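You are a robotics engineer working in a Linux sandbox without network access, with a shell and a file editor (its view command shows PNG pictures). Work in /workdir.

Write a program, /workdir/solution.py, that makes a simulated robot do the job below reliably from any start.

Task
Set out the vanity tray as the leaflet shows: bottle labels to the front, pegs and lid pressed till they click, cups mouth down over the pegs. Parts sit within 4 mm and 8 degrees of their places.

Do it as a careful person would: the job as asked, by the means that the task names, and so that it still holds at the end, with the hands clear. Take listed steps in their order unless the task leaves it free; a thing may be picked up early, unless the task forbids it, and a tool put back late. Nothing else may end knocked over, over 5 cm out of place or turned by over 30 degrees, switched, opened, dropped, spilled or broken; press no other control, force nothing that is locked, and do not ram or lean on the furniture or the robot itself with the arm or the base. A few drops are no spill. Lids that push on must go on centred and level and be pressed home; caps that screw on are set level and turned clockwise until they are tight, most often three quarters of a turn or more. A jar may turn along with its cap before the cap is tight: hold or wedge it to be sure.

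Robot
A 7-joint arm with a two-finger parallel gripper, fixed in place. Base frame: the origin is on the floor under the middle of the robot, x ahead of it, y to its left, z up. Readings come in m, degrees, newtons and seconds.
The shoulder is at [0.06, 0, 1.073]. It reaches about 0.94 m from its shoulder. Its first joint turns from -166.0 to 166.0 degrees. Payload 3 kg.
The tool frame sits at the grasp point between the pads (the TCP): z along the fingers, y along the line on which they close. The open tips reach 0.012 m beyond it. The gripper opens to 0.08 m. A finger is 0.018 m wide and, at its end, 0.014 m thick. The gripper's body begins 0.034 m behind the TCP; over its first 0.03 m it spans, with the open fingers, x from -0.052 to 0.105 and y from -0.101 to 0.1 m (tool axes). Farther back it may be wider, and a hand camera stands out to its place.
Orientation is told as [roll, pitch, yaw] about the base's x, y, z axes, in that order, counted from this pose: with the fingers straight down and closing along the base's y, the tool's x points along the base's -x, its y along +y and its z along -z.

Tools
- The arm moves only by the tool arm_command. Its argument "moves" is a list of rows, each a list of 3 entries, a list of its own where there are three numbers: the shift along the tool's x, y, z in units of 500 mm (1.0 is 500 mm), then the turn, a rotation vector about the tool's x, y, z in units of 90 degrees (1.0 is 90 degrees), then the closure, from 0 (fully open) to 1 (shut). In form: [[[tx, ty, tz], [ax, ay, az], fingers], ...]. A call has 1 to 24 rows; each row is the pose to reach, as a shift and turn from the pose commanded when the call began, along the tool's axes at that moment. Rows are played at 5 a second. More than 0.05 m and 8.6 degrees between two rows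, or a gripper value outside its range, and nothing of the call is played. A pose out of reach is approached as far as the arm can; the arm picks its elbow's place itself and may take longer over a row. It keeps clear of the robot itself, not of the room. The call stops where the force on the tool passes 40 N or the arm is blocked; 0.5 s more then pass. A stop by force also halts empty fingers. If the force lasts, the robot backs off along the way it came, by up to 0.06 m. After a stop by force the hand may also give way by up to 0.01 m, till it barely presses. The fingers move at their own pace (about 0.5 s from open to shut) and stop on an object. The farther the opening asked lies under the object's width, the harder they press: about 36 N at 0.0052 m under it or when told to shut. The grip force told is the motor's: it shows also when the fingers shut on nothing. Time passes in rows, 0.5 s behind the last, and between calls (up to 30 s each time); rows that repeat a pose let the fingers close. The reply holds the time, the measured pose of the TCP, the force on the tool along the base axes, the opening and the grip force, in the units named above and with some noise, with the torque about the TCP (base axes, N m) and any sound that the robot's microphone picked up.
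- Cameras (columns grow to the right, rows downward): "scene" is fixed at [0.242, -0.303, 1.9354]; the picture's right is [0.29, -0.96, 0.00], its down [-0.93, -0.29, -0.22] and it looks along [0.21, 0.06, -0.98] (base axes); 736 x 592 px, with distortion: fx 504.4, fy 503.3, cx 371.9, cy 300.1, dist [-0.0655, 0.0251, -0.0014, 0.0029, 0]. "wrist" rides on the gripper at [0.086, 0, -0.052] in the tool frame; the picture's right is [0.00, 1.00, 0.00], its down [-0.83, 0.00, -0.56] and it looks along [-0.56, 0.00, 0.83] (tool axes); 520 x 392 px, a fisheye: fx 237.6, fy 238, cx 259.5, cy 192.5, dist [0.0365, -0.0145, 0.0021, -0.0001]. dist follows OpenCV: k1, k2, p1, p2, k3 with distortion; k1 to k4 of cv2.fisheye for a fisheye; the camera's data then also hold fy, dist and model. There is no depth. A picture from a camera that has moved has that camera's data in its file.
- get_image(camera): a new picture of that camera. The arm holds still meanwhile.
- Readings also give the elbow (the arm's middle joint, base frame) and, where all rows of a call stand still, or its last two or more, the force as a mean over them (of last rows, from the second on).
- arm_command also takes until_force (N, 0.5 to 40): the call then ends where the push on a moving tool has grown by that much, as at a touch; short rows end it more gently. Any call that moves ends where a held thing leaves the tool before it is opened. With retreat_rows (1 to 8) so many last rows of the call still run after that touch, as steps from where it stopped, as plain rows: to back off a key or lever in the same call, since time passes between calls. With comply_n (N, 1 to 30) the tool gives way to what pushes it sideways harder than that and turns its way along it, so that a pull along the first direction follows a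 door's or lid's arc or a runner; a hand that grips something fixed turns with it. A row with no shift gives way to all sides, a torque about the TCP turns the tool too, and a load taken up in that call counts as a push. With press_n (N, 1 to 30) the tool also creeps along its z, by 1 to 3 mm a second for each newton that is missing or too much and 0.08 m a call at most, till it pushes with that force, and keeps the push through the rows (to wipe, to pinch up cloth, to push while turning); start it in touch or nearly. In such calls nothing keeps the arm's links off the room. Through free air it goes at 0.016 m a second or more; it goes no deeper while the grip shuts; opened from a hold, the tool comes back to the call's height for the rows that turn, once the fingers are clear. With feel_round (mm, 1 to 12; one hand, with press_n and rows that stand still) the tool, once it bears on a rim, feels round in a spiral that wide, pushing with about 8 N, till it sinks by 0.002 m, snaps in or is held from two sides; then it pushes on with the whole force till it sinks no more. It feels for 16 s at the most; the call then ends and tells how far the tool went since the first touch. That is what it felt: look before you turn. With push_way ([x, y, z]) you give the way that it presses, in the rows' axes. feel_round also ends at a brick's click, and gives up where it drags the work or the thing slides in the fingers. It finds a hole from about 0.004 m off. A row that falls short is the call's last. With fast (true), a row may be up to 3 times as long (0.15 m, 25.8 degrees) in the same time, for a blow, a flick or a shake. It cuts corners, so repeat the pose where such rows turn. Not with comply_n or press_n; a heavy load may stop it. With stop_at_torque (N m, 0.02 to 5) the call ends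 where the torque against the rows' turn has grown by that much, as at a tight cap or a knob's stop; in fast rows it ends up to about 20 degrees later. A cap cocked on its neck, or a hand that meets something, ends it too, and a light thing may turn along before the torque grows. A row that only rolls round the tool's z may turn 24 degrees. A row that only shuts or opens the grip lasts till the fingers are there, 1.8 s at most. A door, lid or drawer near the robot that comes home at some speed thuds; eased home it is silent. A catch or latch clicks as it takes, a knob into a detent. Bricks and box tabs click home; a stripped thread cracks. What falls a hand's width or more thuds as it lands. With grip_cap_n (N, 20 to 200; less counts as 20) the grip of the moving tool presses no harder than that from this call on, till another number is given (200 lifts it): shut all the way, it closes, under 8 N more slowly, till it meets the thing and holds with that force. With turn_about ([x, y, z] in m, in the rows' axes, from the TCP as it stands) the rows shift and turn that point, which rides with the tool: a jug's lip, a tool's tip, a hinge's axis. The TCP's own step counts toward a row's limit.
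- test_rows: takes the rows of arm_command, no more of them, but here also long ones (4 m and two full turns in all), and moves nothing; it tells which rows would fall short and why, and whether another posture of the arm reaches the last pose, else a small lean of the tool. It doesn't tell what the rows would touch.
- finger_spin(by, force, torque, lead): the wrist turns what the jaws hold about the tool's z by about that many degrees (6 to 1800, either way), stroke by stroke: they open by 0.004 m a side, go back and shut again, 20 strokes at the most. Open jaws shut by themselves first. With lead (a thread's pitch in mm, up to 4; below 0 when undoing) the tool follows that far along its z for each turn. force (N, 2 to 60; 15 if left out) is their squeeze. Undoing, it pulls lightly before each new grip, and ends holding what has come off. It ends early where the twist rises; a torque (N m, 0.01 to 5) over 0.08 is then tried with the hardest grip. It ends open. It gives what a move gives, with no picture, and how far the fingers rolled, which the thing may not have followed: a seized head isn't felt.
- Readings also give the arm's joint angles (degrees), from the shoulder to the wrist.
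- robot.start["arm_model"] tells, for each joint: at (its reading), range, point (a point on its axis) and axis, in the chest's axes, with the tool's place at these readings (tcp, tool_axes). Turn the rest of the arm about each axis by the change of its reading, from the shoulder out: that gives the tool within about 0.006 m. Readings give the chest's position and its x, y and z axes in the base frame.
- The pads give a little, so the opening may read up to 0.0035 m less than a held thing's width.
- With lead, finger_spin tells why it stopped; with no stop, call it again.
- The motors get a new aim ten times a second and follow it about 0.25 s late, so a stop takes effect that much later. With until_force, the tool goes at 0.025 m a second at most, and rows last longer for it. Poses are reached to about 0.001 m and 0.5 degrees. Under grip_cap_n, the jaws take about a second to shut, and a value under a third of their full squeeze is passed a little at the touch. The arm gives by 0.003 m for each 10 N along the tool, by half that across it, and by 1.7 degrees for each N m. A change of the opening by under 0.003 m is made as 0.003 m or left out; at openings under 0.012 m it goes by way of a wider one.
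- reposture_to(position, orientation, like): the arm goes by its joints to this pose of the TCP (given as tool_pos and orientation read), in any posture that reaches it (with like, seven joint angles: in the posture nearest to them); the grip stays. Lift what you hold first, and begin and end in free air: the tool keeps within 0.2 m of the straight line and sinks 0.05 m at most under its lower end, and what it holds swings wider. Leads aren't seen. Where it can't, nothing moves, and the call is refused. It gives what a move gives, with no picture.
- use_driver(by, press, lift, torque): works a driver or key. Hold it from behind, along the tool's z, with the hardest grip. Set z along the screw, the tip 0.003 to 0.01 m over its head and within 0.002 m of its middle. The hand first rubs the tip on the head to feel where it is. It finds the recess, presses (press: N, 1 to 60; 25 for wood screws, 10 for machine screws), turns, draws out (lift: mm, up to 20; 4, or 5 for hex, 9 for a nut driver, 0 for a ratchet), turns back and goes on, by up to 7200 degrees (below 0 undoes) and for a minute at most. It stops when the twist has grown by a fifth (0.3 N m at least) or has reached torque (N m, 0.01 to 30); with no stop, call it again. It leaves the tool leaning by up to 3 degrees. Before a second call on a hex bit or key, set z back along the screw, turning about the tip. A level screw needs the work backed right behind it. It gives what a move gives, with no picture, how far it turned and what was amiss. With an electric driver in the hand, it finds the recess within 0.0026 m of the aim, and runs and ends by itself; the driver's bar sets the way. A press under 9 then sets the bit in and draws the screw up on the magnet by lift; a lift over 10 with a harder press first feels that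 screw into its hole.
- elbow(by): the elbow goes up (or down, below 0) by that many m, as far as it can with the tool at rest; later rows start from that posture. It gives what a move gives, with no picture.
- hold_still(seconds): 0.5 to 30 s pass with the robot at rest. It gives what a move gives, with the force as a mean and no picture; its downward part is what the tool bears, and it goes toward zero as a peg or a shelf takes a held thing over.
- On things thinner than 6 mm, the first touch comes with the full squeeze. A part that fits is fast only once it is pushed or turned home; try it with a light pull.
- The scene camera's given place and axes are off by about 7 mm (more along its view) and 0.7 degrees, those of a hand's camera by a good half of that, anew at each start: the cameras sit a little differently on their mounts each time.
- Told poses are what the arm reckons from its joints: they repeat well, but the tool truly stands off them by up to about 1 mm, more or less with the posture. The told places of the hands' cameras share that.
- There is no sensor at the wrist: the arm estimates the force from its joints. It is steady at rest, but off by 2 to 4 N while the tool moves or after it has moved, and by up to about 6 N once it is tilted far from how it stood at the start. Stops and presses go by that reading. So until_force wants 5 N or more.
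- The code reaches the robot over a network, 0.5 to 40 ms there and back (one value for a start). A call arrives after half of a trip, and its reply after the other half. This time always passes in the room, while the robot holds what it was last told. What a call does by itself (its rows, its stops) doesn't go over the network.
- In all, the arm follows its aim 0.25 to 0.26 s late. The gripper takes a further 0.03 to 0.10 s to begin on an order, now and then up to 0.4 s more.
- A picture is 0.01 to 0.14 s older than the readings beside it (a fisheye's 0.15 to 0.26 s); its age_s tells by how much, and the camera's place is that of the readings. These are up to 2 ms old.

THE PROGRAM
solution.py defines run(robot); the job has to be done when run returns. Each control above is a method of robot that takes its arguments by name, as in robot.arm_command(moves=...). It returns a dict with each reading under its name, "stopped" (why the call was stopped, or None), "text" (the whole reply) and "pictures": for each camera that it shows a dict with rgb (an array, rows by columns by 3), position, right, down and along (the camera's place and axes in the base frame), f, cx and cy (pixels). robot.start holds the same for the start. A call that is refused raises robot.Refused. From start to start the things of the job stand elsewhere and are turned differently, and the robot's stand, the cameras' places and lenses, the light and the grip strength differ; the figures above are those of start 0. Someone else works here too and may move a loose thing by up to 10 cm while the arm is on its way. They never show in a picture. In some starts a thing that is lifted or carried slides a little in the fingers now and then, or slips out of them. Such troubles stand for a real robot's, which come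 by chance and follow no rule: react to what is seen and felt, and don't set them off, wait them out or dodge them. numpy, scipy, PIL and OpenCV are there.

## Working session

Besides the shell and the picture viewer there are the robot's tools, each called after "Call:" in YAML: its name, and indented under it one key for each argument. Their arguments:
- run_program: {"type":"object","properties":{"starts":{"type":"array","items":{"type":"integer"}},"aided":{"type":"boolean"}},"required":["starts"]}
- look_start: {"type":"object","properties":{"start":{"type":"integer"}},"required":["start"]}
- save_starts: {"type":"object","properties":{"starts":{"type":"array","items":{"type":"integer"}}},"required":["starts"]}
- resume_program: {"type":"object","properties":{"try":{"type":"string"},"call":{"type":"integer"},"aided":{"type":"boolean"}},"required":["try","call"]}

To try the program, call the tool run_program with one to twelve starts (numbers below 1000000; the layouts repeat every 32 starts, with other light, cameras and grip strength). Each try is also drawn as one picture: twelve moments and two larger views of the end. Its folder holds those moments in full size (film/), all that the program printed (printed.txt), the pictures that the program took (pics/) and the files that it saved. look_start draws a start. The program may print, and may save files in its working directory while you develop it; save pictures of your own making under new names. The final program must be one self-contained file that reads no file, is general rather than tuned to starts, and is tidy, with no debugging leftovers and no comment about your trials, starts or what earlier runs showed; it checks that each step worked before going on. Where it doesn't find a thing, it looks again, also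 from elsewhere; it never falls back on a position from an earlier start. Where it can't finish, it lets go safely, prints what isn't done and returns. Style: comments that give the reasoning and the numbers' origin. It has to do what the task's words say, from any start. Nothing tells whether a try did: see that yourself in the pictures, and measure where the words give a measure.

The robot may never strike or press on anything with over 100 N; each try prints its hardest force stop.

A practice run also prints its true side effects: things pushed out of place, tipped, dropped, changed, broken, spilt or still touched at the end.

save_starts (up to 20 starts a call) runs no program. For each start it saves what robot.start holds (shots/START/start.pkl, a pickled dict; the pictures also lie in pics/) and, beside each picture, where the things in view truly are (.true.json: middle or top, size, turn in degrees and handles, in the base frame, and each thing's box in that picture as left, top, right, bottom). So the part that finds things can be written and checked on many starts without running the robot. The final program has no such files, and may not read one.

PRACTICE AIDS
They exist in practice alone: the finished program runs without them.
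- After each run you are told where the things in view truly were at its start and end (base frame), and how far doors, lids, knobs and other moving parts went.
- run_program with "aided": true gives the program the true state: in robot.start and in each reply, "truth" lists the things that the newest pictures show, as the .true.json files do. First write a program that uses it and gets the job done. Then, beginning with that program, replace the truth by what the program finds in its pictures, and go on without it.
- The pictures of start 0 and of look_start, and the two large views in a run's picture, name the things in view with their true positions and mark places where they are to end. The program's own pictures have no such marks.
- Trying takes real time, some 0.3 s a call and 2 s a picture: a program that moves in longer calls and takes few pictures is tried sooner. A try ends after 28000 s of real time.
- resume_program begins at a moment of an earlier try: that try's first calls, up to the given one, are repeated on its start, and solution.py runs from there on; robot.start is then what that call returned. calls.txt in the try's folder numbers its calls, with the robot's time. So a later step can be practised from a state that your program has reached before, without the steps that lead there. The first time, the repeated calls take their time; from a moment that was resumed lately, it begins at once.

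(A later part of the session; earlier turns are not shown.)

```bash
cd /workdir && cat src/d_find.py
```

```text
# ----------------------------------------------------------------------------------------------
# Finding things
# ----------------------------------------------------------------------------------------------

GONE, FOUND, SURE = 0.12, 0.2, 0.28


def note(*words):
    print(*words)


def likeness(tints, colour):
    """From 0 to 1. Shade and gloss change brightness a lot, and strong colours more than pale ones."""
    spread = 0.075 + 0.1 * np.hypot(*colour[:2])
    return np.exp(-0.5 * (((tints - np.float32(colour)) / np.float32([spread, spread, 0.55])) ** 2).sum(-1))


def colour_match(thing, T, views, others=()):
    """How well the pictures show the thing's colour, were it at T."""
    core = thing.kind.colour_points(T)
    match = [likeness(view.tint(view.sample(view.project(core[view.clear(core, others)])[0])), thing.colour)
             for view in views] if len(core) else [[1.0]]
    match = np.concatenate(match)
    return match.mean() if len(match) else 0.0


class Search:
    """Seeks things on a patch of the counter.

    The pictures are laid on level planes. On the plane at the height of a thing's top, that top
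    shows in its true form and in the same place in all of them, while everything else blurs."""

    def __init__(self, views, frame, size, cell, others=()):
        self.views, self.frame, self.cell, self.others = views, frame, cell, list(others)
        x, y = (np.arange(-side / 2, side / 2, cell) for side in size)
        self.grid = np.stack(np.meshgrid(x, y, 0.0), -1)[:, :, 0].astype(np.float32)
        self.planes = {}

    def plane(self, height):
        """At this height (mm): the edges, as doubled directions, and the tints."""
        if height not in self.planes:
            points = transform(self.frame, self.grid + height * MM * UP)
            total = np.full(points.shape[:2], 0.3, np.float32)
            edges, tints = np.zeros(total.shape, np.complex64), np.zeros(points.shape, np.float32)
            for view in self.views:
                sparse = points[1::3, 1::3]
                clear = view.clear(sparse.reshape(-1, 3), self.others).reshape(sparse.shape[:2])
                if not clear.any():
                    continue
                distance = np.linalg.norm(sparse - view.eye, axis=2)
                # A picture counts by the pixels that it spends on the place.
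                weight = clear * (view.eye[2] - sparse[..., 2]).clip(0) / distance ** 3
                weight = cv2.resize(weight.astype(np.float32), points.shape[1::-1])
                blur = 0.35 * self.cell * view.focal[0] / max(distance[clear].min(), 0.1)
                image = cv2.GaussianBlur(view.rgb, (0, 0), max(blur, 0.6))
                laid = view.sample(view.project(points)[0], image)
                slope = (cv2.Sobel(laid, -1, 1, 0) + 1j * cv2.Sobel(laid, -1, 0, 1)) / 8
                doubled = (slope ** 2).mean(2)
                edges += weight * doubled / (np.abs(doubled) + 5.0)     # 5: the grain's level
                tints += weight[..., None] * view.tint(laid)
                total += weight
            self.planes[height] = edges / total, tints / total[..., None]
        return self.planes[height]

    def scan(self, thing, rest, turn):
        """Slides and turns the resting thing over the patch: the (score, pose) of each peak."""
        kind, eye = thing.kind, transform(inverse(rest), 0.4 * UP)
        points, tangents, _ = kind.shape.edges(eye)
        tangents = tangents @ rest[:3, :3].T
        crown = np.flatnonzero(~kind.shape.hides(eye, points, -0.4 * MM) & (np.abs(tangents[:, 2]) < 0.7))
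        crown = crown[::len(crown) // 90 + 1]
        points, tangents, core = transform(rest, points[crown]), tangents[crown], kind.colour_points(rest)
        size = np.linalg.norm(points[:, :2], axis=1).max()
        turn = turn or (np.pi if lying(rest) else kind.period * DEG / 2)
        yaws = np.arange(-turn, turn, 1.5 * self.cell / size) if turn else [0.0]
        pad = int(size / self.cell) + 3
        rows, columns = self.grid.shape[:2]

        def padded(image):
            return np.pad(cv2.GaussianBlur(image.astype(np.float32), (0, 0), 0.7), pad)

        def windows(images, samples):
            corners = (np.rint(samples[:, :2] / self.cell).astype(int) + pad).tolist()
            return [image[row:row + rows, column:column + columns] for image, (column, row) in zip(images, corners)]

        def at_levels(samples, make):
            levels = [3 * round(z / MM / 3) for z in samples[:, 2]]
            images = {z: padded(make(*self.plane(z))) for z in set(levels)}
            return [images[z] for z in levels]

        real, imaginary = (at_levels(points, lambda edges, _: part(edges)) for part in (np.real, np.imag))
        colours = at_levels(core, lambda _, tints: likeness(tints, thing.colour) ** 0.5)
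        best, best_yaw = np.full((rows, columns), -1.0, np.float32), np.zeros((rows, columns))
        for yaw in yaws:
            axes = rotation(yaw * UP).T
            x, y, _ = (tangents @ axes).T
            score = np.zeros((rows, columns), np.float32)
            for images, factors in ((real, y * y - x * x), (imaginary, -2 * x * y)):
                for window, factor in zip(windows(images, points @ axes), factors / len(points)):
                    cv2.scaleAdd(window, factor, score, score)
            if len(core):
                score *= sum(windows(colours, core @ axes)) / len(core)
            best_yaw[score > best] = yaw
            best = np.maximum(best, score)
        peaks = np.argwhere((best == cv2.dilate(best, np.ones((7, 7), np.uint8))) & (best > 0.01))
        peaks = sorted(map(tuple, peaks), key=lambda at: -best[at])[:20]
        return [(best[at], self.frame @ upright(*self.grid[at], best_yaw[at]) @ rest) for at in peaks]

    def candidates(self, thing, count, rests=(np.eye(4),), turn=None):
        """The likeliest poses of the thing, resting in one of these ways and turned by up to turn."""
        peaks = [peak for rest in rests for peak in self.scan(thing, rest, turn)]
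        return [T for _, T in sorted(peaks, key=lambda peak: -peak[0])[:count]]


def ways_to_rest(kind):
    """The poses in which a thing may be found over a point of the counter, in groups by likelihood."""
    yield [kind.resting()] * (kind is not SIGN)
    if kind.holds:
        on_tray = (TRAY_FLOOR, TRAY_TOP)
        yield [kind.resting(*lie) for lie in kind.lies]
        yield [kind.resting(*lie, level) for lie in kind.lies + ((0, 0),) * (kind is not SIGN) for level in on_tray]
        # With one end up on something, in steps that the search can tell apart.
        length = kind.shape.corners()[:, 2].max() / MM
        slopes = np.degrees(np.arcsin(np.arange(12, min(0.7 * length, 110), 12) / length))
        yield [kind.resting(tip + side * slope, spin, level) for tip, spin in kind.lies[:1]
               for slope in slopes for side in (-1, 1) for level in (0, TRAY_TOP - 4)]


def leanings(kind, T):
    """Poses of a thing that leans, with its top where it is when it stands at T."""
    top = pose(kind.shape.corners()[:, 2].max() * UP)
    return [T @ top @ pose(axes=rotation(lean * DEG * way)) @ inverse(top)
            for lean in (6, 12, 19, 27) for way in circle(1, 0, sides=8)]


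def top_first(kind, T, views, others):
    """A lying box's pose, turned end for end if need be: its name is printed near its top."""
    width, thickness, length = np.ptp(kind.shape.corners(), axis=0)
    marks = np.zeros(2)
    for view, side in product(views, (-1, 1)):
        across, along = np.meshgrid(np.linspace(-0.35, 0.35, 15) * width, np.linspace(0.76, 0.85, 9) * length)
        ends = transform(T, [np.stack([across, 0 * across + side * thickness / 2, z], -1)
                             for z in (along, length - along)])
        sight = view.eye - ends.mean((0, 1, 2))
        if view.clear(ends[:, ::4, ::7].reshape(-1, 3), others).all():
            weight = max(side * T[:3, 1] @ unit(sight) - 0.2, 0) / (sight @ sight)
            marks += weight * view.tint(view.sample(view.project(ends)[0]))[..., 2].std(2).mean(1)
    note("   marks", marks)
    return T if marks[0] >= marks[1] else T @ pose(length * UP, rotation((0, np.pi, 0)))


ROUND_ABOUT = np.arange(0, 360, 2) * DEG       # a bottle's wall, counted from its -y ...
LABEL_LEVELS = np.arange(21.0, 57.0, 0.5)       # ... and the heights (mm) of its label


def label_band(half_width):
    """For each turn of the label: where round the wall a centred mark of this half width is."""
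    apart = np.abs(wrap(ROUND_ABOUT[:, None] - ROUND_ABOUT)) / DEG
    return np.clip((half_width - apart) / 6 + 0.5, 0, 1)


def unrolled(T, view, others):
    """The wall of a bottle at T, laid flat: its tints, its print, and how squarely each column shows."""
    normals = np.stack([np.sin(ROUND_ABOUT), -np.cos(ROUND_ABOUT), 0 * ROUND_ABOUT], 1)
    wall = transform(T, (13.9 * normals[:, None] + LABEL_LEVELS[:, None] * UP) * MM)
    facing = (unit(view.eye - wall.mean(1)) * (normals @ T[:3, :3].T)).sum(1)
    clear = view.clear(wall[:, 4::8].reshape(-1, 3), others).reshape(len(wall), -1).all(1)
    tints = view.tint(view.sample(view.project(wall)[0]))
    # Print is darker than the blank paper over and under it, whatever the shading.
    ink = cv2.morphologyEx(cv2.GaussianBlur(tints[..., 2], (0, 0), 1.5), cv2.MORPH_BLACKHAT, np.ones((1, 19)))
    return tints, ink, facing * clear


def label_misfit(bottle, view, others):
    """For each turn of the label: how badly that would explain a picture from afar.

    The label is pale paper that reaches 62 degrees to either side; on the white bottle only its
    lines of print show."""
    tints, ink, facing = unrolled(bottle.pose, view, others)
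    # A column counts by the square of the pixels that a degree of it takes up.
    weight = (facing > 0.25) * (0.1 * facing / np.linalg.norm(view.eye - bottle.pose[:3, 3] - 0.04 * UP)) ** 2

    def compare(seen, half_width):
        return (label_band(half_width) - seen.clip(0, 1)) ** 2 @ weight

    if bottle.colour != WHITE:
        own = np.array(bottle.colour[:2])
        return 3 * compare(1.6 - 2 * np.median(tints[..., :2], 1) @ own / (own @ own), 62)
    lines = [(grey_closing(ink[:, np.abs(LABEL_LEVELS - level) < 2.6].max(1), 5, mode="wrap"), half_width)
             for level, half_width in bottle.lines]
    return sum(compare((line - 0.02) / 0.06, half_width - 2) for line, half_width in lines)


def label_turn(bottle, sightings, others):
    """The label's turn from close by, in (view, bottle's pose) pairs; None if its print does not show."""
    expected = sum(label_band(half_width)[..., None] * np.exp(-0.5 * ((LABEL_LEVELS - level) / 1.5) ** 2)
                   for level, half_width in bottle.lines)[..., 5:-7].reshape(len(ROUND_ABOUT), -1)
    match = 0
    for view, T in sightings:
        _, ink, facing = unrolled(T, view, others)
        ink = ink[:, 5:-7]      # without the paper's edges
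        weight = np.repeat(np.clip(facing / max(facing.max(), 0.3) - 0.4, 0, 0.25), ink.shape[1]) + 1e-9
        weight /= weight.sum()
        seen, wanted = ink.ravel() - ink.ravel() @ weight, expected - (expected @ weight)[:, None]
        match += wanted @ (weight * seen) / np.sqrt((wanted ** 2 @ weight + 1e-3) * (seen ** 2 @ weight + 1e-6))
    # A label that faces the camera correlates by 0.6 to 0.9, a bare wall by under 0.3.
    return wrap(ROUND_ABOUT[match.argmax()]) if match.max() > 0.5 * len(sightings) else None


def caught(kind, place):
    """The poses in which a part can come to rest at its place without being properly in."""
    if kind is SIGN and place.host:     # it tips till it lies against the side of its slot
        return [place.pose @ stepped([0, np.sign(lean) * 0.85 * MM, 0, lean * DEG, 0, 0]) for lean in (-10, 10)]
    half = kind.shape.corners()[:, :2].max(0)
    if half.min() < 15 * MM or not 0 < place.depth < 12 * MM:
        return []           # a slim part would fall either in or over
    poses = []
    for way in np.array([(1, 0, 0), (-1, 0, 0), (0, 1, 0), (0, -1, 0)]):    # the side that is up on the rim
        reach = half @ np.abs(way[:2])
        tipped = pose(-reach * way, rotation(np.cross(way, UP) * np.arcsin(place.depth / (2 * reach))))
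        poses.append(place.pose @ tipped @ pose((reach + 2.5 * MM) * way))
    return poses


def least(misfit):
    """The index of the best turn. Where several fit alike, as on a side not yet seen, the middle one."""
    return (gaussian_filter1d(misfit, 1, mode="wrap") + 0.02 * gaussian_filter1d(misfit, 20, mode="wrap")).argmin()


def face_label(bottle, views, others=()):
    """Adds these pictures to what is known of the label, and turns the bottle's pose to match."""
    misfit = bottle.label + sum(label_misfit(bottle, view, others) for view in views)
    bottle.label = np.roll(misfit, -least(misfit))
    bottle.pose = bottle.pose @ upright(0, 0, 0, ROUND_ABOUT[least(misfit)])


class World:
    """What is known of where things are."""

    def __init__(self):
        self.things = make_things()
        self.tray = self.things["tray"]
        self.counter = COUNTER
        self.extent = None      # the part of the counter on which things were found
        self.carried = None

    def standing(self, *but):
        return [thing for thing in self.things.values()
                if thing.pose is not None and thing is not self.carried and thing not in but]

    def obstacles(self, *but):
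        return [(thing.kind.shape, thing.pose) for thing in self.standing(*but)]

    def terrain(self, *but):
        return Terrain(self.obstacles(*but), self.counter)

    def put(self, thing, T):
        """Sets a thing's pose, and with it those of all that stands in it."""
        for other in self.things.values():
            if other.host is thing and other.pose is not None and thing.pose is not None:
                self.put(other, T @ inverse(thing.pose) @ other.pose)
        thing.pose = T

    def seats(self, thing):
        host, *place = thing.seat
        return [Place(upright(*np.array(place) * MM, turn * DEG), self.things[host], thing.depth * MM)
                for turn in thing.turns]

    def in_seat(self, thing):
        """Whether the thing is where it belongs, by somewhat less than the task allows."""
        middle = thing.kind.shape.corners().mean(0)
        return (thing.clicked or not thing.clicks) and any(np.linalg.norm(transform(thing.pose, middle) - transform(seat.pose, middle)) < 3.8 * MM
                   and (lean_of(thing.pose) if len(thing.turns) > 2 else gap(thing.pose, seat.pose)[1]) < 7 * DEG
                   for seat in self.seats(thing))

    def refine(self, thing, T, views, doubt=3 * MM, free=False):
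        """Fits a resting thing that is within about doubt of T: its pose and a rating from 0 to 1.
        If free, its height and lean are as doubtful as its place."""
        kind, others = thing.kind, self.obstacles(thing)
        corners = transform(T, kind.shape.corners())
        middle = (corners.min(0) + corners.max(0)) / 2
        views = sorted((view for view in views if view.project(corners)[1].any()),
                       key=lambda view: np.linalg.norm(view.eye - middle))[:7]
        if not views:
            return T, 0.0
        reach = np.clip(1.5 * doubt * views[0].focal[0] / np.linalg.norm(views[0].eye - middle), 3, 14)
        size = np.linalg.norm(corners[:, :2] - middle[:2], axis=1).max()
        turn = doubt / size if kind.period or lean_of(T) > 10 * DEG else 0
        if kind is SIGN and lean_of(T) < 20 * DEG:
            turn = 0.2 * DEG    # its slot tells its turn better than its own edges do
        # The slim things that come in holders have play there, and may lean.
        lean = 1.5 * DEG if thing.home or lean_of(T) > 2 * DEG else 0
        height, lean = (doubt, 5 * DEG) if free else (0.5 * MM, lean)
        T, fit = fit_pose(kind.shape, T, views, [doubt, doubt, height, lean, lean, turn],
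                          np.rint(np.geomspace(reach, 2, 4 + 3 * free)), others)
        return T, fit.support * colour_match(thing, T, views, others) * min(fit.count / 30, 1)

    def realign(self, host, views):
        """Measures anew, from close by, what a part is about to be set into."""
        start, doubt = host.pose, 1.5 * MM
        if host.seated:     # what it holds may hide it, but it has little play in its pocket
            self.realign(host.host, views)
            start, doubt = min((seat.pose for seat in self.seats(host)), key=lambda T: gap(T, host.pose)[1]), 0.7 * MM
        T, rating = self.refine(host, start, views, doubt)
        note(f"  host {rating:.2f}", host.name, 1000 * (T[:3, 3] - start[:3, 3]))
        self.put(host, T)

    def vacant(self, thing, T):
        """Whether no other thing is known to be where this one would be."""
        inner = transform(T, thing.kind.shape.corners().mean(0)[None])
        kin = [other for other in self.things.values() if thing in (other, other.host)]
        return not any(shape.hides(transform(inverse(at), inner + MM), transform(inverse(at), inner), 0)[0]
                       for shape, at in self.obstacles(*kin))

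    def best(self, thing, guesses, views, doubt=3 * MM, free=False):
        rated = [self.refine(thing, T, views, doubt, free) for T in guesses]
        return max(rated, key=lambda pair: pair[1], default=(None, 0.0))

    def missing(self, things, view):
        """Those of these things whose places the picture shows well, but not them."""
        gone = []
        for thing in things:
            others = self.obstacles(thing)
            core = thing.kind.colour_points(thing.pose)
            if (len(core) and np.linalg.norm(core.mean(0) - view.eye) < 0.33 and view.clear(core, others).mean() > 0.7
                    and len(view.visible_edges(thing.kind.shape, thing.pose, others)[0]) >= 30):
                rating = self.refine(thing, thing.pose, [view])[1]
                if rating < 0.25: note(f"   review {thing.name} {rating:.2f} at {np.linalg.norm(core.mean(0) - view.eye):.2f}", _n())
                if rating < GONE:
                    gone.append(thing)
        return gone

    def home(self, thing):
        holder, x, z = thing.home
        return Place(pose((x * MM, 0, z * MM)), self.things[holder], 0.03)

    def search_for(self, thing, search, doubt, groups=4):
        """The best pose on the patch, and its rating. The odder the pose, the more it has to show."""
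        best, guesses, tops = (None, 0.0), [], []
        for oddness, rests in zip(0.04 * np.arange(groups), ways_to_rest(thing.kind)):
            new = [T for T in search.candidates(thing, 12, rests) if self.vacant(thing, T)][:8]
            T, rating = self.best(thing, new, search.views, doubt)
            note(f"   search {thing.name} {oddness:.2f} {len(rests)} {rating:.2f}")
            best, guesses = max(best, (T, rating - oddness), key=lambda pair: pair[1]), guesses + new[:3]
            if best[1] > 2 * SURE:
                return best
            if T is not None and not lying(T):
                tops.append(T)
        if groups > 3 and thing.kind.holds:     # it may be propped on a rim, or lean on another part
            guesses += [T for T in tops for T in leanings(thing.kind, T)] + [best[0]] * (best[0] is not None)
            T, rating = self.best(thing, guesses, search.views, doubt, free=True)
            note(f"   search free {rating:.2f}")
            best = max(best, (T, rating - 0.12), key=lambda pair: pair[1])
        return best

    def read_marks(self, thing, views):
        """Settles what its form leaves open: how a bottle's label faces, or which end of a box is up."""
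        if lying(thing.pose):
            if thing.kind.lies and not thing.kind.shape.cones:
                thing.pose = top_first(thing.kind, thing.pose, views, self.obstacles(thing))
        elif thing.kind is BOTTLE and not thing.seated:
            face_label(thing, views, self.obstacles(thing))

    def relocate(self, thing, views):
        """Seeks a thing within 13 cm of where it was; tells whether it was found."""
        kind, last, host = thing.kind, thing.pose, thing.host
        size = np.linalg.norm(kind.shape.corners()[:, :2], axis=1).max()
        doubt = max(3 * MM, size / 40)
        T, rating = self.refine(thing, last, views, doubt)
        note(f"   relocate {thing.name} there {rating:.2f}")
        if rating < (FOUND if host else 2 * SURE):
            patch = (0.28 + max(2 * size, kind.shape.corners()[:, 2].max()),) * 2
            search = Search(views, upright(*last[:2, 3], self.counter), patch,
                            np.clip(size / 25, 2.5 * MM, 5 * MM), self.obstacles(thing))
            options = [(T, rating, host), (*self.search_for(thing, search, doubt), None)]
            # It may have fallen back into its holder, or into its seat.
            for place in ([self.home(thing)] if thing.home else []) + (self.seats(thing)[:1] if thing.seat else []):
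                if place.host.pose is not None and gap(place.pose, last)[0] < 0.1:
                    options.append((*self.best(thing, [place.pose] + caught(kind, place), views, 1.5 * MM), place.host))
            T, rating, host = max(options, key=lambda option: option[1])
            note(f"   relocate {thing.name} {rating:.2f}", (T[:3, 3] - thing.pose[:3, 3]) * 1000, round(lean_of(T) / DEG))
            if rating < SURE:
                return False
        if not (lying(T) or lying(last)):
            # Of the turns that look alike, the nearest: what stands in the thing has not changed sides.
            turn = yaw_of(T) - yaw_of(last)
            T = T @ upright(0, 0, 0, (wrap(turn, kind.period * DEG) if kind.period else 0) - turn)
        if gap(T, last)[0] > 4 * MM:
            thing.seated, thing.clicked, thing.label = False, False, 0
        thing.host = host if host is not thing.host or gap(T, last)[0] < 4 * MM else None
        self.put(thing, T)
        self.read_marks(thing, views)
        return True

    def take_stock(self, views, fallen=False):
        """Finds all things that have no pose yet; if fallen, they may be lying, or on the tray."""
        def settle(thing, T, rating):
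            if rating < 0.3: note("found", thing.name, round(rating, 2))
            if rating > (SURE if T is not None and lying(T) else FOUND):
                thing.pose = T
                self.read_marks(thing, views)

        leaflet = self.things["leaflet"]
        if leaflet.pose is None:    # it stands behind the tray, facing the front
            search = Search(views, self.tray.pose @ pose((0.1, 0.25, 0)), (1.0, 0.4), 5 * MM, self.obstacles())
            settle(leaflet, *self.best(leaflet, search.candidates(leaflet, 3, turn=35 * DEG), views, 8 * MM))
        # White things show faintly on the white counter, so they are sought once the rest is masked.
        for white in (False, True):
            search = Search(views, self.tray.pose @ pose((0, 0.03, 0)), (1.36, 0.66), 2.5 * MM, self.obstacles())
            for thing in self.things.values():
                if thing.pose is None and thing is not leaflet and (thing.colour == WHITE) == white:
                    home = thing.home and self.home(thing)
                    if home and home.host.pose is not None:
                        settle(thing, *self.refine(thing, home.pose, views, (0.2 if thing.kind is SIGN else 2) * MM))
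                        thing.host = None if thing.pose is None else home.host
                    if thing.pose is None:
                        settle(thing, *self.search_for(thing, search, 3 * MM, groups=3 if fallen else 1))
```

```bash
cd /workdir && cat src/e_arm.py
```

```text
# ----------------------------------------------------------------------------------------------
# The arm
# ----------------------------------------------------------------------------------------------

FINGERS_DOWN = np.diag([-1.0, 1.0, -1.0])   # the tool's axes at orientation [0, 0, 0]
FULL_OPENING = 0.08
# The open pads' black faces on the camera's side, as measured: the middle of their tips, and their span.
PAD_TIPS, PAD_SPAN = np.array([9, 0, 8.35]) * MM, 97.4 * MM
STRETCHED = 27 * DEG    # joint 4 where upper arm and forearm are in line
SWIVEL = 0.25           # the elbow's readiness to swing aside, which it must near a straight wrist


class Trouble(Exception):
    """A step did not go as planned; whoever asked for it looks again and tries anew."""


def tool_axes(yaw, tilt=0.0, roll=0.0):
    """Fingers down, then tilted so that the hand leans to its camera's side, then turned by yaw."""
    return Rotation.from_euler("xyz", [roll, -tilt, yaw]).as_matrix() @ FINGERS_DOWN


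def tool_angles(T):
    roll, pitch, yaw = Rotation.from_matrix(T[:3, :3] @ FINGERS_DOWN).as_euler("xyz")
    return np.array([yaw, -pitch, roll])


def finger_shape(opening):
    """Both fingers in the tool frame: pads with straight backs, on links that slant outwards."""
    shape, half = Shape(), opening / MM / 2
    for side in (-1, 1):
        def section(inner, outer, z, width=18.0):
            return rectangle(width, outer - inner, z, y=side * (half + (inner + outer) / 2))
        shape.solid(section(0, 14, 12), section(0, 15, -7))
        shape.solid(section(0, 15, -7), section(12, 26, -22, 21))
        shape.solid(section(12, 26, -22, 21), section(12, 26, -34, 21))
    return shape


def hand_shape(spare=0.0):
    """The hand without its fingers in the tool frame, larger by spare (mm) on all sides."""
    def section(x0, x1, width, z):
        return rectangle(x1 - x0 + 2 * spare, width + 2 * spare, z + spare, x=(x0 + x1) / 2)
    shape = Shape()
    shape.solid(section(-21, 21, 204, -34), section(-32, 32, 204, -100))    # body
    shape.solid(section(-52, 0, 36, -45), section(-52, 0, 36, -100))        # box on its back
    shape.solid(section(66, 108, 36, -38), section(66, 108, 36, -90))       # camera
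    shape.solid(section(20, 80, 24, -62), section(20, 80, 24, -100))        # its bracket
    shape.solid(section(-45, 45, 200, -100), section(-45, 45, 200, -150))   # flange, grip, cable
    return shape.solid(circle(46 + spare, -150, sides=12), circle(46 + spare, -290, sides=12))


# What of the hand its own camera sees: the underside of the body.
PALM = Shape().solid(rectangle(46, 204, -34), rectangle(50, 204, -60))


def place_by_pads(views):
    """The camera's place in the tool frame, from how the wide open pads look to it."""
    def end_of_black(start, way):
        line = (start + np.outer(np.arange(0, 12, 0.05), way)) * MM
        grey = np.median([view.sample(view.project(transform(view.tool, line))[0]).mean(1) for view in views], 0)
        return line[gaussian_filter1d(grey, 8, order=1).argmax()]

    left, right = (end_of_black((9, 43 * side, 0), (0, side, 0))[1] for side in (-1, 1))
    tip = np.mean([end_of_black((9, 45 * side, 3), (0, 0, 1))[2] for side in (-1, 1)])
    eye = transform(inverse(views[0].tool), views[0].eye)
    return PAD_TIPS + (eye - (PAD_TIPS[0], (left + right) / 2, tip)) * PAD_SPAN / (right - left)


class Chain:
    """The arm's kinematics, for many poses at once, with the elbow up (joint 3 near zero)."""

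    def __init__(self, start):
        model, chest = start["arm_model"], np.array(start["chest position"])
        self.at = np.radians(model["at"])
        self.low, self.high = np.radians(model["range"]).T
        self.points = np.array(model["point"]) + chest
        self.axes = unit(np.array(model["axis"], float))
        self.tool = pose(np.array(model["tcp"]) + chest, np.array(model["tool_axes"]).T)
        self.shoulder = self.points[1]

    def forward(self, joints):
        """Tool positions and axes, and a point on each joint's axis with its direction."""
        R, t = np.tile(np.eye(3), (len(joints), 1, 1)), np.zeros((len(joints), 3))
        points, axes = [], []
        for point, axis, angle in zip(self.points, self.axes, (joints - self.at).T):
            points.append(R @ point + t)
            axes.append(R @ axis)
            R = R @ Rotation.from_rotvec(np.outer(angle, axis)).as_matrix()
            t = points[-1] - R @ point
        return R @ self.tool[:3, 3] + t, R @ self.tool[:3, :3], np.stack(points, 1), np.stack(axes, 1)

    def polar(self, positions):
        x, y = (positions[..., i] - self.shoulder[i] for i in (0, 1))
        return np.arctan2(y, x), np.hypot(x, y)

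    def solve(self, tools):
        """Joint angles for these tool poses, and which of them are reached with room to spare."""
        bearing = self.polar(tools[:, :3, 3])[0]
        joints = np.tile(np.radians([0, 20, 0, 110, 0, 50, 0.0]), (len(tools), 1))
        joints[:, 0] = bearing
        joints[:, 6] = bearing - np.arctan2(-tools[:, 0, 1], tools[:, 1, 1])
        miss, busy = np.zeros(len(tools)), np.arange(len(tools))
        for _ in range(40):
            position, R, points, axes = self.forward(joints[busy])
            turn = Rotation.from_matrix(tools[busy, :3, :3] @ R.transpose(0, 2, 1)).as_rotvec()
            error = np.hstack([tools[busy, :3, 3] - position, 0.3 * turn])
            miss[busy] = np.linalg.norm(error, axis=1)
            J = np.concatenate([np.cross(axes, position[:, None] - points), 0.3 * axes], 2)
            J[:, 2] *= SWIVEL
            damped = J.transpose(0, 2, 1) @ J + (2e-5 + 0.01 * miss[busy, None, None]) * np.eye(6)
            step = (J @ np.linalg.solve(damped, error[..., None]))[..., 0]
            step[:, 2] *= SWIVEL
            joints[busy] += step / np.maximum(1, np.abs(step).max(1) / 0.4)[:, None]
            joints[busy, 3] = joints[busy, 3].clip(STRETCHED + 3 * DEG, None)
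            busy = busy[miss[busy] > 0.3 * MM]
            if not len(busy):
                break
        middle = (self.low + self.high) / 2
        joints = middle + wrap(joints - middle)
        room = np.minimum(joints - self.low, self.high - joints)
        return joints, (miss < 0.5 * MM) & (room.min(1) > 4 * DEG) & (room[:, 6] > 10 * DEG)

    def wrist_points(self, joints):
        """Points on the underside of the wrist housing and the forearm, taken as a row of balls."""
        _, _, points, axes = self.forward(joints)
        ball = np.vstack([circle(np.cos(a), -np.sin(a), sides=n)
                          for a, n in ((0, 12), (0.6, 10), (1.1, 6), (np.pi / 2, 1))])
        # How far back along the forearm, how far to its side, and the radius (m).
        balls = [(0, -0.01, 0.054), (0, 0.04, 0.056), (0, 0.085, 0.056), (0.06, 0.09, 0.045),
                 (0.13, 0.07, 0.045), (0.2, 0.02, 0.06), (0.27, 0, 0.062)]
        return np.concatenate([(points[:, 5] - back * axes[:, 4] + side * axes[:, 5])[:, None]
                               + radius * ball for back, side, radius in balls], 1)


class Arm:
    """Moves the tool through poses given in the base frame, and takes the hand's pictures."""

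    def __init__(self, robot):
        self.robot = robot
        self.chain = Chain(robot.start)
        self.state = robot.start
        self.opening = self.width       # what the fingers are asked for with the next rows
        self.aimed = self.tool          # the commanded pose, from which the next rows count
        self.clicked = False
        told = robot.start["pictures"]["wrist"]
        axes = Rotation.from_matrix(np.transpose([told["right"], told["down"], told["along"]]))
        self.mount = inverse(self.tool) @ pose(told["position"], axes.as_matrix())

    @property
    def tool(self):
        roll, pitch, yaw = np.radians(self.state["orientation"])
        return pose(self.state["tool_pos"], tool_axes(yaw, -pitch, roll))

    @property
    def joints(self):
        return np.radians(self.state["joint angles"])

    @property
    def width(self):
        return self.state["width"]

    @property
    def alarmed(self):
        """Whether the last call ended because the fingers felt nothing between them any more."""
        return "left the tool" in (self.state["stopped"] or "")

    def look(self):
        # The camera's told pose and the tool's disagree by a millimetre or two. It is the tool
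        # that has to get somewhere, so the camera's pose is reckoned from the tool's.
        picture = self.robot.get_image(camera="wrist")["pictures"]["wrist"]
        return View(picture, self.tool, self.mount, self.width)

    def raised(self, height):
        return shifted(self.aimed, height * UP)

    def command(self, poses, **options):
        """Plays one row for each pose; tells whether it got to the last one unstopped."""
        closure = float(np.clip(1 - self.opening / FULL_OPENING, 0, 1))
        steps = [inverse(self.aimed) @ T for T in poses]
        self.state = self.robot.arm_command(moves=[
            [(T[:3, 3] / 0.5).tolist(), (Rotation.from_matrix(T[:3, :3]).as_rotvec() / (90 * DEG)).tolist(), closure]
            for T in steps], **options)
        self.clicked |= any(sound in str(self.state.get("heard")) for sound in ("snap", "click"))
        stop, tool = self.state["stopped"] or "", self.tool
        # No reading tells the commanded pose, and the joints stick, so that the measured one strays
        # from it by some tenths of a millimetre. It is reckoned from both: the longer the move,
        # the less the rows are to be trusted.
        reckoned, trust = poses[-1], 0.75 - np.linalg.norm(steps[-1][:3, 3]) / 0.2
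        if "on the row's line" in stop:
            line = [between(A, B, share) for A, B in zip([self.aimed] + poses, poses) for share in np.linspace(0, 1, 9)]
            reckoned = min(line, key=lambda T: np.linalg.norm(T[:3, 3] - tool[:3, 3]))
        elif stop or gap(tool, reckoned)[0] > 2 * MM:
            trust = 0
        self.aimed = between(tool, reckoned, max(trust, 0))
        distance, angle = gap(tool, poses[-1])
        return not stop and distance < 8 * MM and angle < 3 * DEG

    def follow(self, poses, stride=0.045, **options):
        """Goes straight from pose to pose; tells whether it got to the last one unstopped."""
        path = []
        for A, B in zip([self.aimed] + poses, poses):
            distance, angle = gap(A, B)
            count = int(max(distance / stride, angle / (8.1 * DEG))) + 1
            path += [between(A, B, share) for share in np.arange(1, count + 1) / count]
        path.append(path[-1])   # a still row, so that the next picture, which is old, shows no motion
        return all(self.command(path[first:first + 24], **options) for first in range(0, len(path), 24))

    def set_opening(self, opening, **options):
        self.opening = opening
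        self.command([self.aimed] * 2, **options)

    def feel_round(self, force, spiral):
        """Feels round on a rim for the hole, and then presses straight down."""
        self.command([self.aimed] * 24, press_n=force, feel_round=spiral, push_way=(-self.aimed[2, :3]).tolist())

    def rest(self, seconds):
        self.state = self.robot.hold_still(seconds=seconds)

    def drifted(self):
        """The posture that the plans assume here, if the arm has drifted far from it."""
        joints, reached = self.chain.solve(self.tool[None])
        return joints[0] if reached[0] and np.abs(joints[0] - self.joints).max() > 20 * DEG else None

    def raise_elbow(self):
        """Mends the posture with the tool at rest."""
        if abs(self.joints[2]) > 15 * DEG and self.drifted() is not None:
            try:
                self.state = self.robot.elbow(by=0.3)
                self.aimed = self.tool
            except self.robot.Refused:
                pass    # it is as high as it gets

    def tidy_posture(self):
        """Mends the posture by way of the joints, which takes free air all round."""
        joints = self.drifted()
        if joints is not None:
            try:
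                self.state = self.robot.reposture_to(
                    position=self.state["tool_pos"], orientation=self.state["orientation"],
                    like=np.degrees(joints).tolist())
                self.aimed = self.tool
            except self.robot.Refused:
                pass    # the posture that it has reaches this pose as well
```

```bash
cd /workdir && cat src/f_plan.py
```

```text
# ----------------------------------------------------------------------------------------------
# Keeping clear of things
# ----------------------------------------------------------------------------------------------

HAND_SKIN = hand_shape(spare=3).skin(9 * MM)
FINGER_SKIN = finger_shape(2 * MM).skin(4 * MM)


def gripper_skin(opening):
    spread = np.sign(FINGER_SKIN) * [0, opening / 2 - MM, 0]
    return np.vstack([HAND_SKIN, FINGER_SKIN + spread])


class Terrain:
    """The height of whatever stands on the counter. The hand only ever goes up and down between
    things, so a pose is free, with the whole way down to it, if the hand stays over this surface."""

    CELL = 2 * MM
    ORIGIN = np.array([-0.4, -1.2])
    MARGINS = (2, 4, 8, 14, 24)     # mm to the side

    def __init__(self, things, floor):
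        self.height = np.full((900, 1200), floor, np.float32)
        for shape, T in things:
            corners = transform(T, shape.corners())
            (i0, j0), (i1, j1) = self.cells(corners.min(0) - 2 * MM), self.cells(corners.max(0) + 4 * MM)
            i, j = np.mgrid[i0:i1, j0:j1]
            top = corners[:, 2].max() + 0.01
            sky = np.stack([i * self.CELL + self.ORIGIN[0], j * self.CELL + self.ORIGIN[1],
                            np.full(i.shape, top)], -1).reshape(-1, 3)
            drop = shape.entry(transform(inverse(T), sky), transform(inverse(T), sky - UP), 0.5 * MM)
            self.height[i0:i1, j0:j1] = np.maximum(self.height[i0:i1, j0:j1], top - drop.reshape(i.shape))
        self.widened = {}

    def cells(self, points):
        index = np.rint((points[..., :2] - self.ORIGIN) / self.CELL).astype(int)
        return index[..., 0].clip(0, 899), index[..., 1].clip(0, 1199)

    def headroom(self, points, margin):
        """For each set of points: how far it is above everything within margin (mm) of it."""
        if margin not in self.widened:
            disc = cv2.getStructuringElement(cv2.MORPH_ELLIPSE, (margin + 1, margin + 1))
            self.widened[margin] = cv2.dilate(self.height, disc)
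        return (points[..., 2] - self.widened[margin][self.cells(points)]).min(-1)

    def margin(self, points):
        """For each set of points: the widest of the margins (mm) that it keeps, or 0."""
        kept, free = np.zeros(len(points)), np.arange(len(points))
        for margin in self.MARGINS:
            free = free[self.headroom(points[free], margin) > 0.5 * MM]
            kept[free] = margin
        return kept


def carried(tools, points):
    """Points of the tool frame, for each of many tool poses."""
    return points @ tools[:, :3, :3].transpose(0, 2, 1) + tools[:, None, :3, 3]


def plan_route(chain, terrain, start, joints, goal, skin, lowest=0.0):
    """Tool poses from start to goal that keep the skin points over everything, or None.

    The tool swings round the shoulder, so that the first joint does most of the work. Where that
    is out of reach, it is first drawn in to where the arm is most nimble, and turned there."""
    end_joints, reached = chain.solve(goal[None])
    if not reached[0]:
        return None
    a, b = (np.array([*chain.polar(T[:3, 3]), T[2, 3], *tool_angles(T)]) for T in (start, goal))
    # Of the two ways round, take the one that the last joint's range allows.
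    turn = (b[0] - a[0]) - (end_joints[0, 6] - joints[6])
    b[3] = a[3] + turn + wrap(b[3] - a[3] - turn)
    for radius in (None, 0.62, 0.5, 0.7):
        stations = [a, b]
        if radius:
            stations[1:1] = [np.array([s[0], radius, *s[2:]]) for s in (a, b)]
        course = [a]
        for p, q in zip(stations, stations[1:]):
            length = np.hypot((q[0] - p[0]) * max(p[1], q[1]), q[1] - p[1])
            rows = int(max(length / 0.043, np.linalg.norm(q[3:] - p[3:]) / (7.8 * DEG))) + 1
            course += list(np.linspace(p, q, 3 * rows + 1)[1:])     # three checks to a row
        tools = np.array([pose([chain.shoulder[0] + r * np.cos(bearing),
                                chain.shoulder[1] + r * np.sin(bearing), z], tool_axes(*angles))
                          for bearing, r, z, *angles in course])
        short = 0.025 - terrain.headroom(carried(tools, skin), 24)
        for _ in range(3):
            need = np.maximum(tools[:, 2, 3] + short, max(min(a[2], b[2]), lowest))
            need[[0, -1]] = np.maximum(need[[0, -1]], [a[2], b[2]])
            need = cv2.dilate(need[None], np.ones((1, 7)))[0]
            # Up once and down once, and no higher than it takes.
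            tools[:, 2, 3] = np.minimum(np.maximum.accumulate(need),
                                        np.maximum.accumulate(need[::-1])[::-1])
            way, reached = chain.solve(tools)
            short = np.maximum(0.01 - terrain.headroom(chain.wrist_points(way), 14), 0)
            if short.max() < MM:
                break
        if reached[3:].all() and short.max() < MM and np.abs(np.diff(way[3:, 6])).max(initial=0) < 1:
            # The arm lags behind its rows; it waits a row at either corner, so as not to cut it.
            return [tools[0], *tools[::3], tools[-1], goal]
    return None


# ----------------------------------------------------------------------------------------------
# Choosing grips
# ----------------------------------------------------------------------------------------------

@dataclass(eq=False)
class Grip:
    tool: np.ndarray    # in the part's frame
    hold: Hold
    cost: float

    @property
    def opening(self):
        return (self.hold.width + 2 * self.hold.spare) * MM


@cache
def grips_of(kind):
    grips = []
    for hold in kind.holds:
        for tilt in np.radians(hold.tilts):
            # The tips end 12 mm beyond the TCP and are 18 mm wide.
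            z = hold.tips + 12 * np.cos(tilt) + 9 * abs(np.sin(tilt))
            for off in {0, -hold.slack, hold.slack}:
                grips += [Grip(upright(hold.x * MM, 0, z * MM, yaw * DEG) @ pose((off * MM, 0, 0), tool_axes(0, tilt)),
                               hold, hold.cost + abs(tilt / (18 * DEG)) ** 1.5 + 2 * bool(off))
                          for yaw in hold.yaws]
    return grips


def grips_lying(kind, T, terrain):
    """Grips across a part that lies at T. One with the hand tilted far towards the part's top can
    stand it up, which tilts the hand as far the other way."""
    closing = unit(np.cross(UP, T[:3, 2])) if kind.shape.cones else min(T[:3, :2].T, key=lambda axis: abs(axis[2]))
    up = unit(UP - closing[2] * closing)
    axes = np.stack([np.cross(closing, up), closing, up], 1)
    itself, grips = Terrain([(kind.shape, T)], 0), []
    for waist in kind.waists:
        middle = transform(T, waist * MM * UP)
        outside = transform(inverse(T), (middle + 0.1 * closing)[None])
        width = 200 * (1 - kind.shape.entry(outside, waist * MM * UP[None], 0)[0])
        # What stands well is first stood on the counter, and then seated with a proper grip.
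        hold = Hold(width, 0, spare=8 if kind is DISPENSER else 6, final=kind.wobble > 0)
        for yaw, tilt in product((0, np.pi), np.radians(range(-64, 65, 4))):
            grip = Grip(pose(middle, axes @ tool_axes(yaw, tilt)), hold, 0)
            # The hand stays off everything, but the tips' lowest corner must get under the part's middle.
            skin = transform(grip.tool, gripper_skin(grip.opening))
            rise = max(1.2 * MM - min(terrain.headroom(skin, 4), itself.headroom(skin, 2)), 0)
            bite = (12 * np.cos(tilt) + 9 * abs(np.sin(tilt))) * MM - rise
            if bite > (0 if kind is SIGN else 3 * MM):
                grips.append(Grip(inverse(T) @ shifted(grip.tool, rise * UP), hold, (rise / (6 * MM)) ** 2 + abs(tilt)))
    return grips


def grips_at(kind, T, terrain):
    return grips_lying(kind, T, terrain) if lying(T) else grips_of(kind)


@dataclass
class Move:
    """One carry: into the part's seat, or else aside."""
    cost: float
    thing: Thing = None
    grip: Grip = None
    place: Place = None


NO_MOVE = Move(np.inf)


class Planner:
    """Weighs the ways in which one part can be taken and set down. A cost of 1 is about as bad as
    a hand tilted by 18 degrees or passing within 8 mm of something."""

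    CROWDING = {24: 0, 14: 0.3, 8: 1, 4: 2.5, 2: 6, 0: np.inf}  # the cost of each margin (mm)

    def __init__(self, chain, world, thing, ignore=()):
        self.chain, self.world, self.thing = chain, world, thing
        self.terrain = world.terrain(thing, *ignore)
        self.grips = [grip for grip in grips_at(thing.kind, thing.pose, self.terrain)
                      if not any(np.allclose(grip.tool, failed.tool, atol=2 * MM) for failed in thing.failed)]
        self.seats = [seat.pose for seat in world.seats(thing)]

    def costs(self, grips, poses):
        """How awkward each grip is with the part at each pose; inf where it can't be done."""
        costs = np.full((len(grips), len(poses)), np.inf)
        tools = (np.array(poses) @ np.reshape([grip.tool for grip in grips], (-1, 1, 4, 4))).reshape(-1, 4, 4)
        openings = np.repeat([grip.opening for grip in grips], len(poses))
        for opening in set(openings):
            # Round parts bring the hand to the same pose in many ways.
            index = np.flatnonzero(openings == opening)
            _, first, same = np.unique(tools[index].round(4) + 0.0, axis=0,
                                       return_index=True, return_inverse=True)
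            batches = np.array_split(tools[index[first]], len(first) // 200 + 1)
            costs.flat[index] = np.concatenate([self.tool_costs(b, opening) for b in batches])[same.ravel()]
        return costs

    def tool_costs(self, tools, opening):
        margins = self.terrain.margin(carried(tools, gripper_skin(opening)))
        tilts = np.degrees(np.arccos(-tools[:, 2, 2].clip(-1, 1)))      # of the hand as it is, lying parts too
        costs = np.array([self.CROWDING[margin] for margin in margins]) + np.where(tilts < 76, (tilts / 55) ** 6, np.inf)
        free = np.flatnonzero(np.isfinite(costs))
        if len(free):
            joints, reached = self.chain.solve(tools[free])
            reached &= self.chain.solve(pose(0.05 * UP) @ tools[free])[1]       # to lift it
            wrist = self.chain.wrist_points(joints)
            costs[free[~reached | (self.terrain.headroom(wrist, 8) < 4 * MM)]] = np.inf
            # Corrections need room in the joints: mind a nearly stretched or tightly folded elbow.
            elbow = joints[:, 3] / DEG
            costs[free] += (np.maximum(0, 52 - elbow) / 9) ** 2 + np.maximum(0, elbow - 150) / 4
        return costs

    def own_costs(self, grips, T):
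        """Each grip's own cost; inf if with the part at T the hand would meet the part itself."""
        itself = Terrain([(self.thing.kind.shape, T)], 0)
        return np.array([grip.cost if itself.headroom(transform(T @ grip.tool, gripper_skin(grip.opening)), 2) > 0
                         else np.inf for grip in grips])

    def leaving(self, grips, goals):
        """How awkward each grip is with the part at each of these goals, which differ only in place and turn."""
        return self.costs(grips, goals) + np.where(np.isfinite(self.own_costs(grips, goals[0])), 0, np.inf)[:, None]

    def seating_with(self, grips):
        costs = np.full((len(grips), len(self.seats)), np.inf)
        final = np.flatnonzero([grip.hold.final for grip in grips])
        costs[final] = self.leaving([grips[i] for i in final], self.seats)
        return costs

    @cached_property
    def taking(self):
        return self.costs(self.grips, [self.thing.pose])[:, 0] + self.own_costs(self.grips, self.thing.pose)

    @cached_property
    def seating(self):
        return self.seating_with(self.grips)

    def load(self, grip):
        """The skin of the hand with the part in it."""
        part = transform(inverse(grip.tool), self.thing.kind.shape.skin(7 * MM))
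        return np.vstack([gripper_skin(grip.opening), part])

    def cheapest(self, costs, grips, goals):
        """Of a table of costs by grip and goal, the least one for which there is a way, too."""
        for i, j in np.stack(np.unravel_index(costs.argsort(None, kind="stable")[:12], costs.shape), 1):
            start, goal = self.thing.pose @ grips[i].tool, goals[j] @ grips[i].tool
            if np.isfinite(costs[i, j]) and plan_route(self.chain, self.terrain, start, self.chain.solve(start[None])[0][0],
                                                       goal, self.load(grips[i])):
                return costs[i, j], grips[i], j
        return np.inf, None, 0

    def direct(self):
        cost, grip, j = self.cheapest(self.taking[:, None] + self.seating, self.grips, self.seats)
        return Move(cost, self.thing, grip, self.world.seats(self.thing)[j])

    def spots(self, places, rest):
        return [upright(*place, self.world.counter, yaw) @ rest for place in places for yaw in np.arange(12) * 30 * DEG]

    def aside(self, places, rest=np.eye(4)):
        """To one of these places, resting so, and turned so that the next carry is easy."""
        kind = self.thing.kind
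        if not len(places):
            return NO_MOVE
        spots = self.spots(places, rest)
        again = grips_at(kind, spots[0], Terrain([], self.world.counter))
        onward = self.seating_with(again).min(1)
        if lying(rest):
            stood = self.leaving(again, self.spots(places, np.eye(4))).min(1)
            onward = np.minimum(onward, stood + kind.wobble + 4)
        onward += self.own_costs(again, spots[0])
        second = onward.argsort()[:16]
        # If the seat is hemmed in for now, any turn will do for a part that is to stand.
        later = (self.costs([again[i] for i in second], spots) + onward[second, None]).min(
            0, initial=np.inf if lying(rest) else 20)
        # Standing a part up leaves so few of the grips that all must be tried.
        first = np.flatnonzero(np.isfinite(self.taking)) if lying(self.thing.pose) else self.taking.argsort()[:8]
        grips = [self.grips[i] for i in first]
        cost, grip, j = self.cheapest(self.taking[first, None] + self.leaving(grips, spots) + later, grips, spots)
        return Move(cost + (0 if lying(rest) else kind.wobble), self.thing, grip, Place(spots[j]))

    def free_places(self, shun=(), rest=np.eye(4)):
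        """Roomy places within easy reach, where the counter is sure to be: amid the things as found."""
        size = np.linalg.norm(transform(rest, self.thing.kind.shape.corners())[:, :2], axis=1).max()
        places = np.mgrid[-0.2:1:0.015, -1:1:0.015].reshape(2, -1).T
        places = places[self.world.extent.find_simplex(places) >= 0]
        low, tall = (cv2.distanceTransform((self.terrain.height < self.world.counter + height).astype(np.uint8),
                                           cv2.DIST_L2, 3)[self.terrain.cells(places)] * Terrain.CELL
                     for height in (2 * MM, 40 * MM))
        merit = np.minimum(tall, 0.12) - 0.5 * np.maximum(np.abs(self.chain.polar(places)[1] - 0.57) - 0.1, 0)
        for point in shun:
            merit -= np.maximum(0.22 - np.linalg.norm(places - point[:2], axis=1), 0)
        merit[low < size + 12 * MM] = -np.inf
        chosen = []
        while len(chosen) < 4 and np.isfinite(merit.max()):
            chosen.append(places[merit.argmax()])
            merit[np.linalg.norm(places - chosen[-1], axis=1) < 0.09] = -np.inf
        return chosen

    def rescue(self):
        """For a part that has fallen over: straight to its seat, or stood up, or else laid where there is room."""
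        kind, T = self.thing.kind, self.thing.pose
        move = min(self.direct(), self.aside(self.free_places()), key=lambda move: move.cost)
        if np.isinf(move.cost) and kind.lies:
            # Of the ways in which it can lie, the one that has the same side up.
            rest = max((kind.resting(tip, spin + turn) for tip, spin in kind.lies
                        for turn in (range(0, 360, 2) if kind.shape.cones else (0, 180))),
                       key=lambda rest: rest[2, :3] @ T[2, :3])
            move = self.aside(self.free_places(rest=rest), rest)
        return move

    def ease(self):
        return self.taking.min(initial=np.inf) + (0 if lying(self.thing.pose) else self.seating.min())


def next_move(chain, world, thing):
    """The next carry on the way to having this part seated: straight there if that is easy enough,
    else to a place where it can be taken anew, or else of another part that is in the way."""
    planner = Planner(chain, world, thing)
    move = planner.rescue() if lying(thing.pose) else planner.direct()
    if move.cost < (np.inf if lying(thing.pose) else 8):
        return move
    if np.isfinite(planner.ease()) and not lying(thing.pose):
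        aside = planner.aside(planner.free_places())
        move = aside if aside.cost + 4 < move.cost else move
    if move.cost < 14:
        return move
    ends = [thing.pose[:3, 3], planner.seats[0][:3, 3]]
    loose = [other for other in world.things.values() if other is not thing and other.seat
             and other.pose is not None and not other.seated and np.isfinite(other.kind.wobble)]
    # Imagine all loose parts gone, then put back those that do no harm, the farthest first.
    loose.sort(key=lambda other: -np.linalg.norm(other.pose[:3, 3] - ends, axis=1).min())
    limit = Planner(chain, world, thing, loose).ease() + 3
    for other in list(loose) if planner.ease() > limit else []:
        rest = [each for each in loose if each is not other]
        if Planner(chain, world, thing, rest).ease() <= limit:
            loose = rest
    for other in reversed(loose) if planner.ease() > limit else []:
        clearing = Planner(chain, world, other)
        cleared = clearing.aside(clearing.free_places(shun=ends))
        if np.isfinite(cleared.cost):
            return cleared
    return move
```

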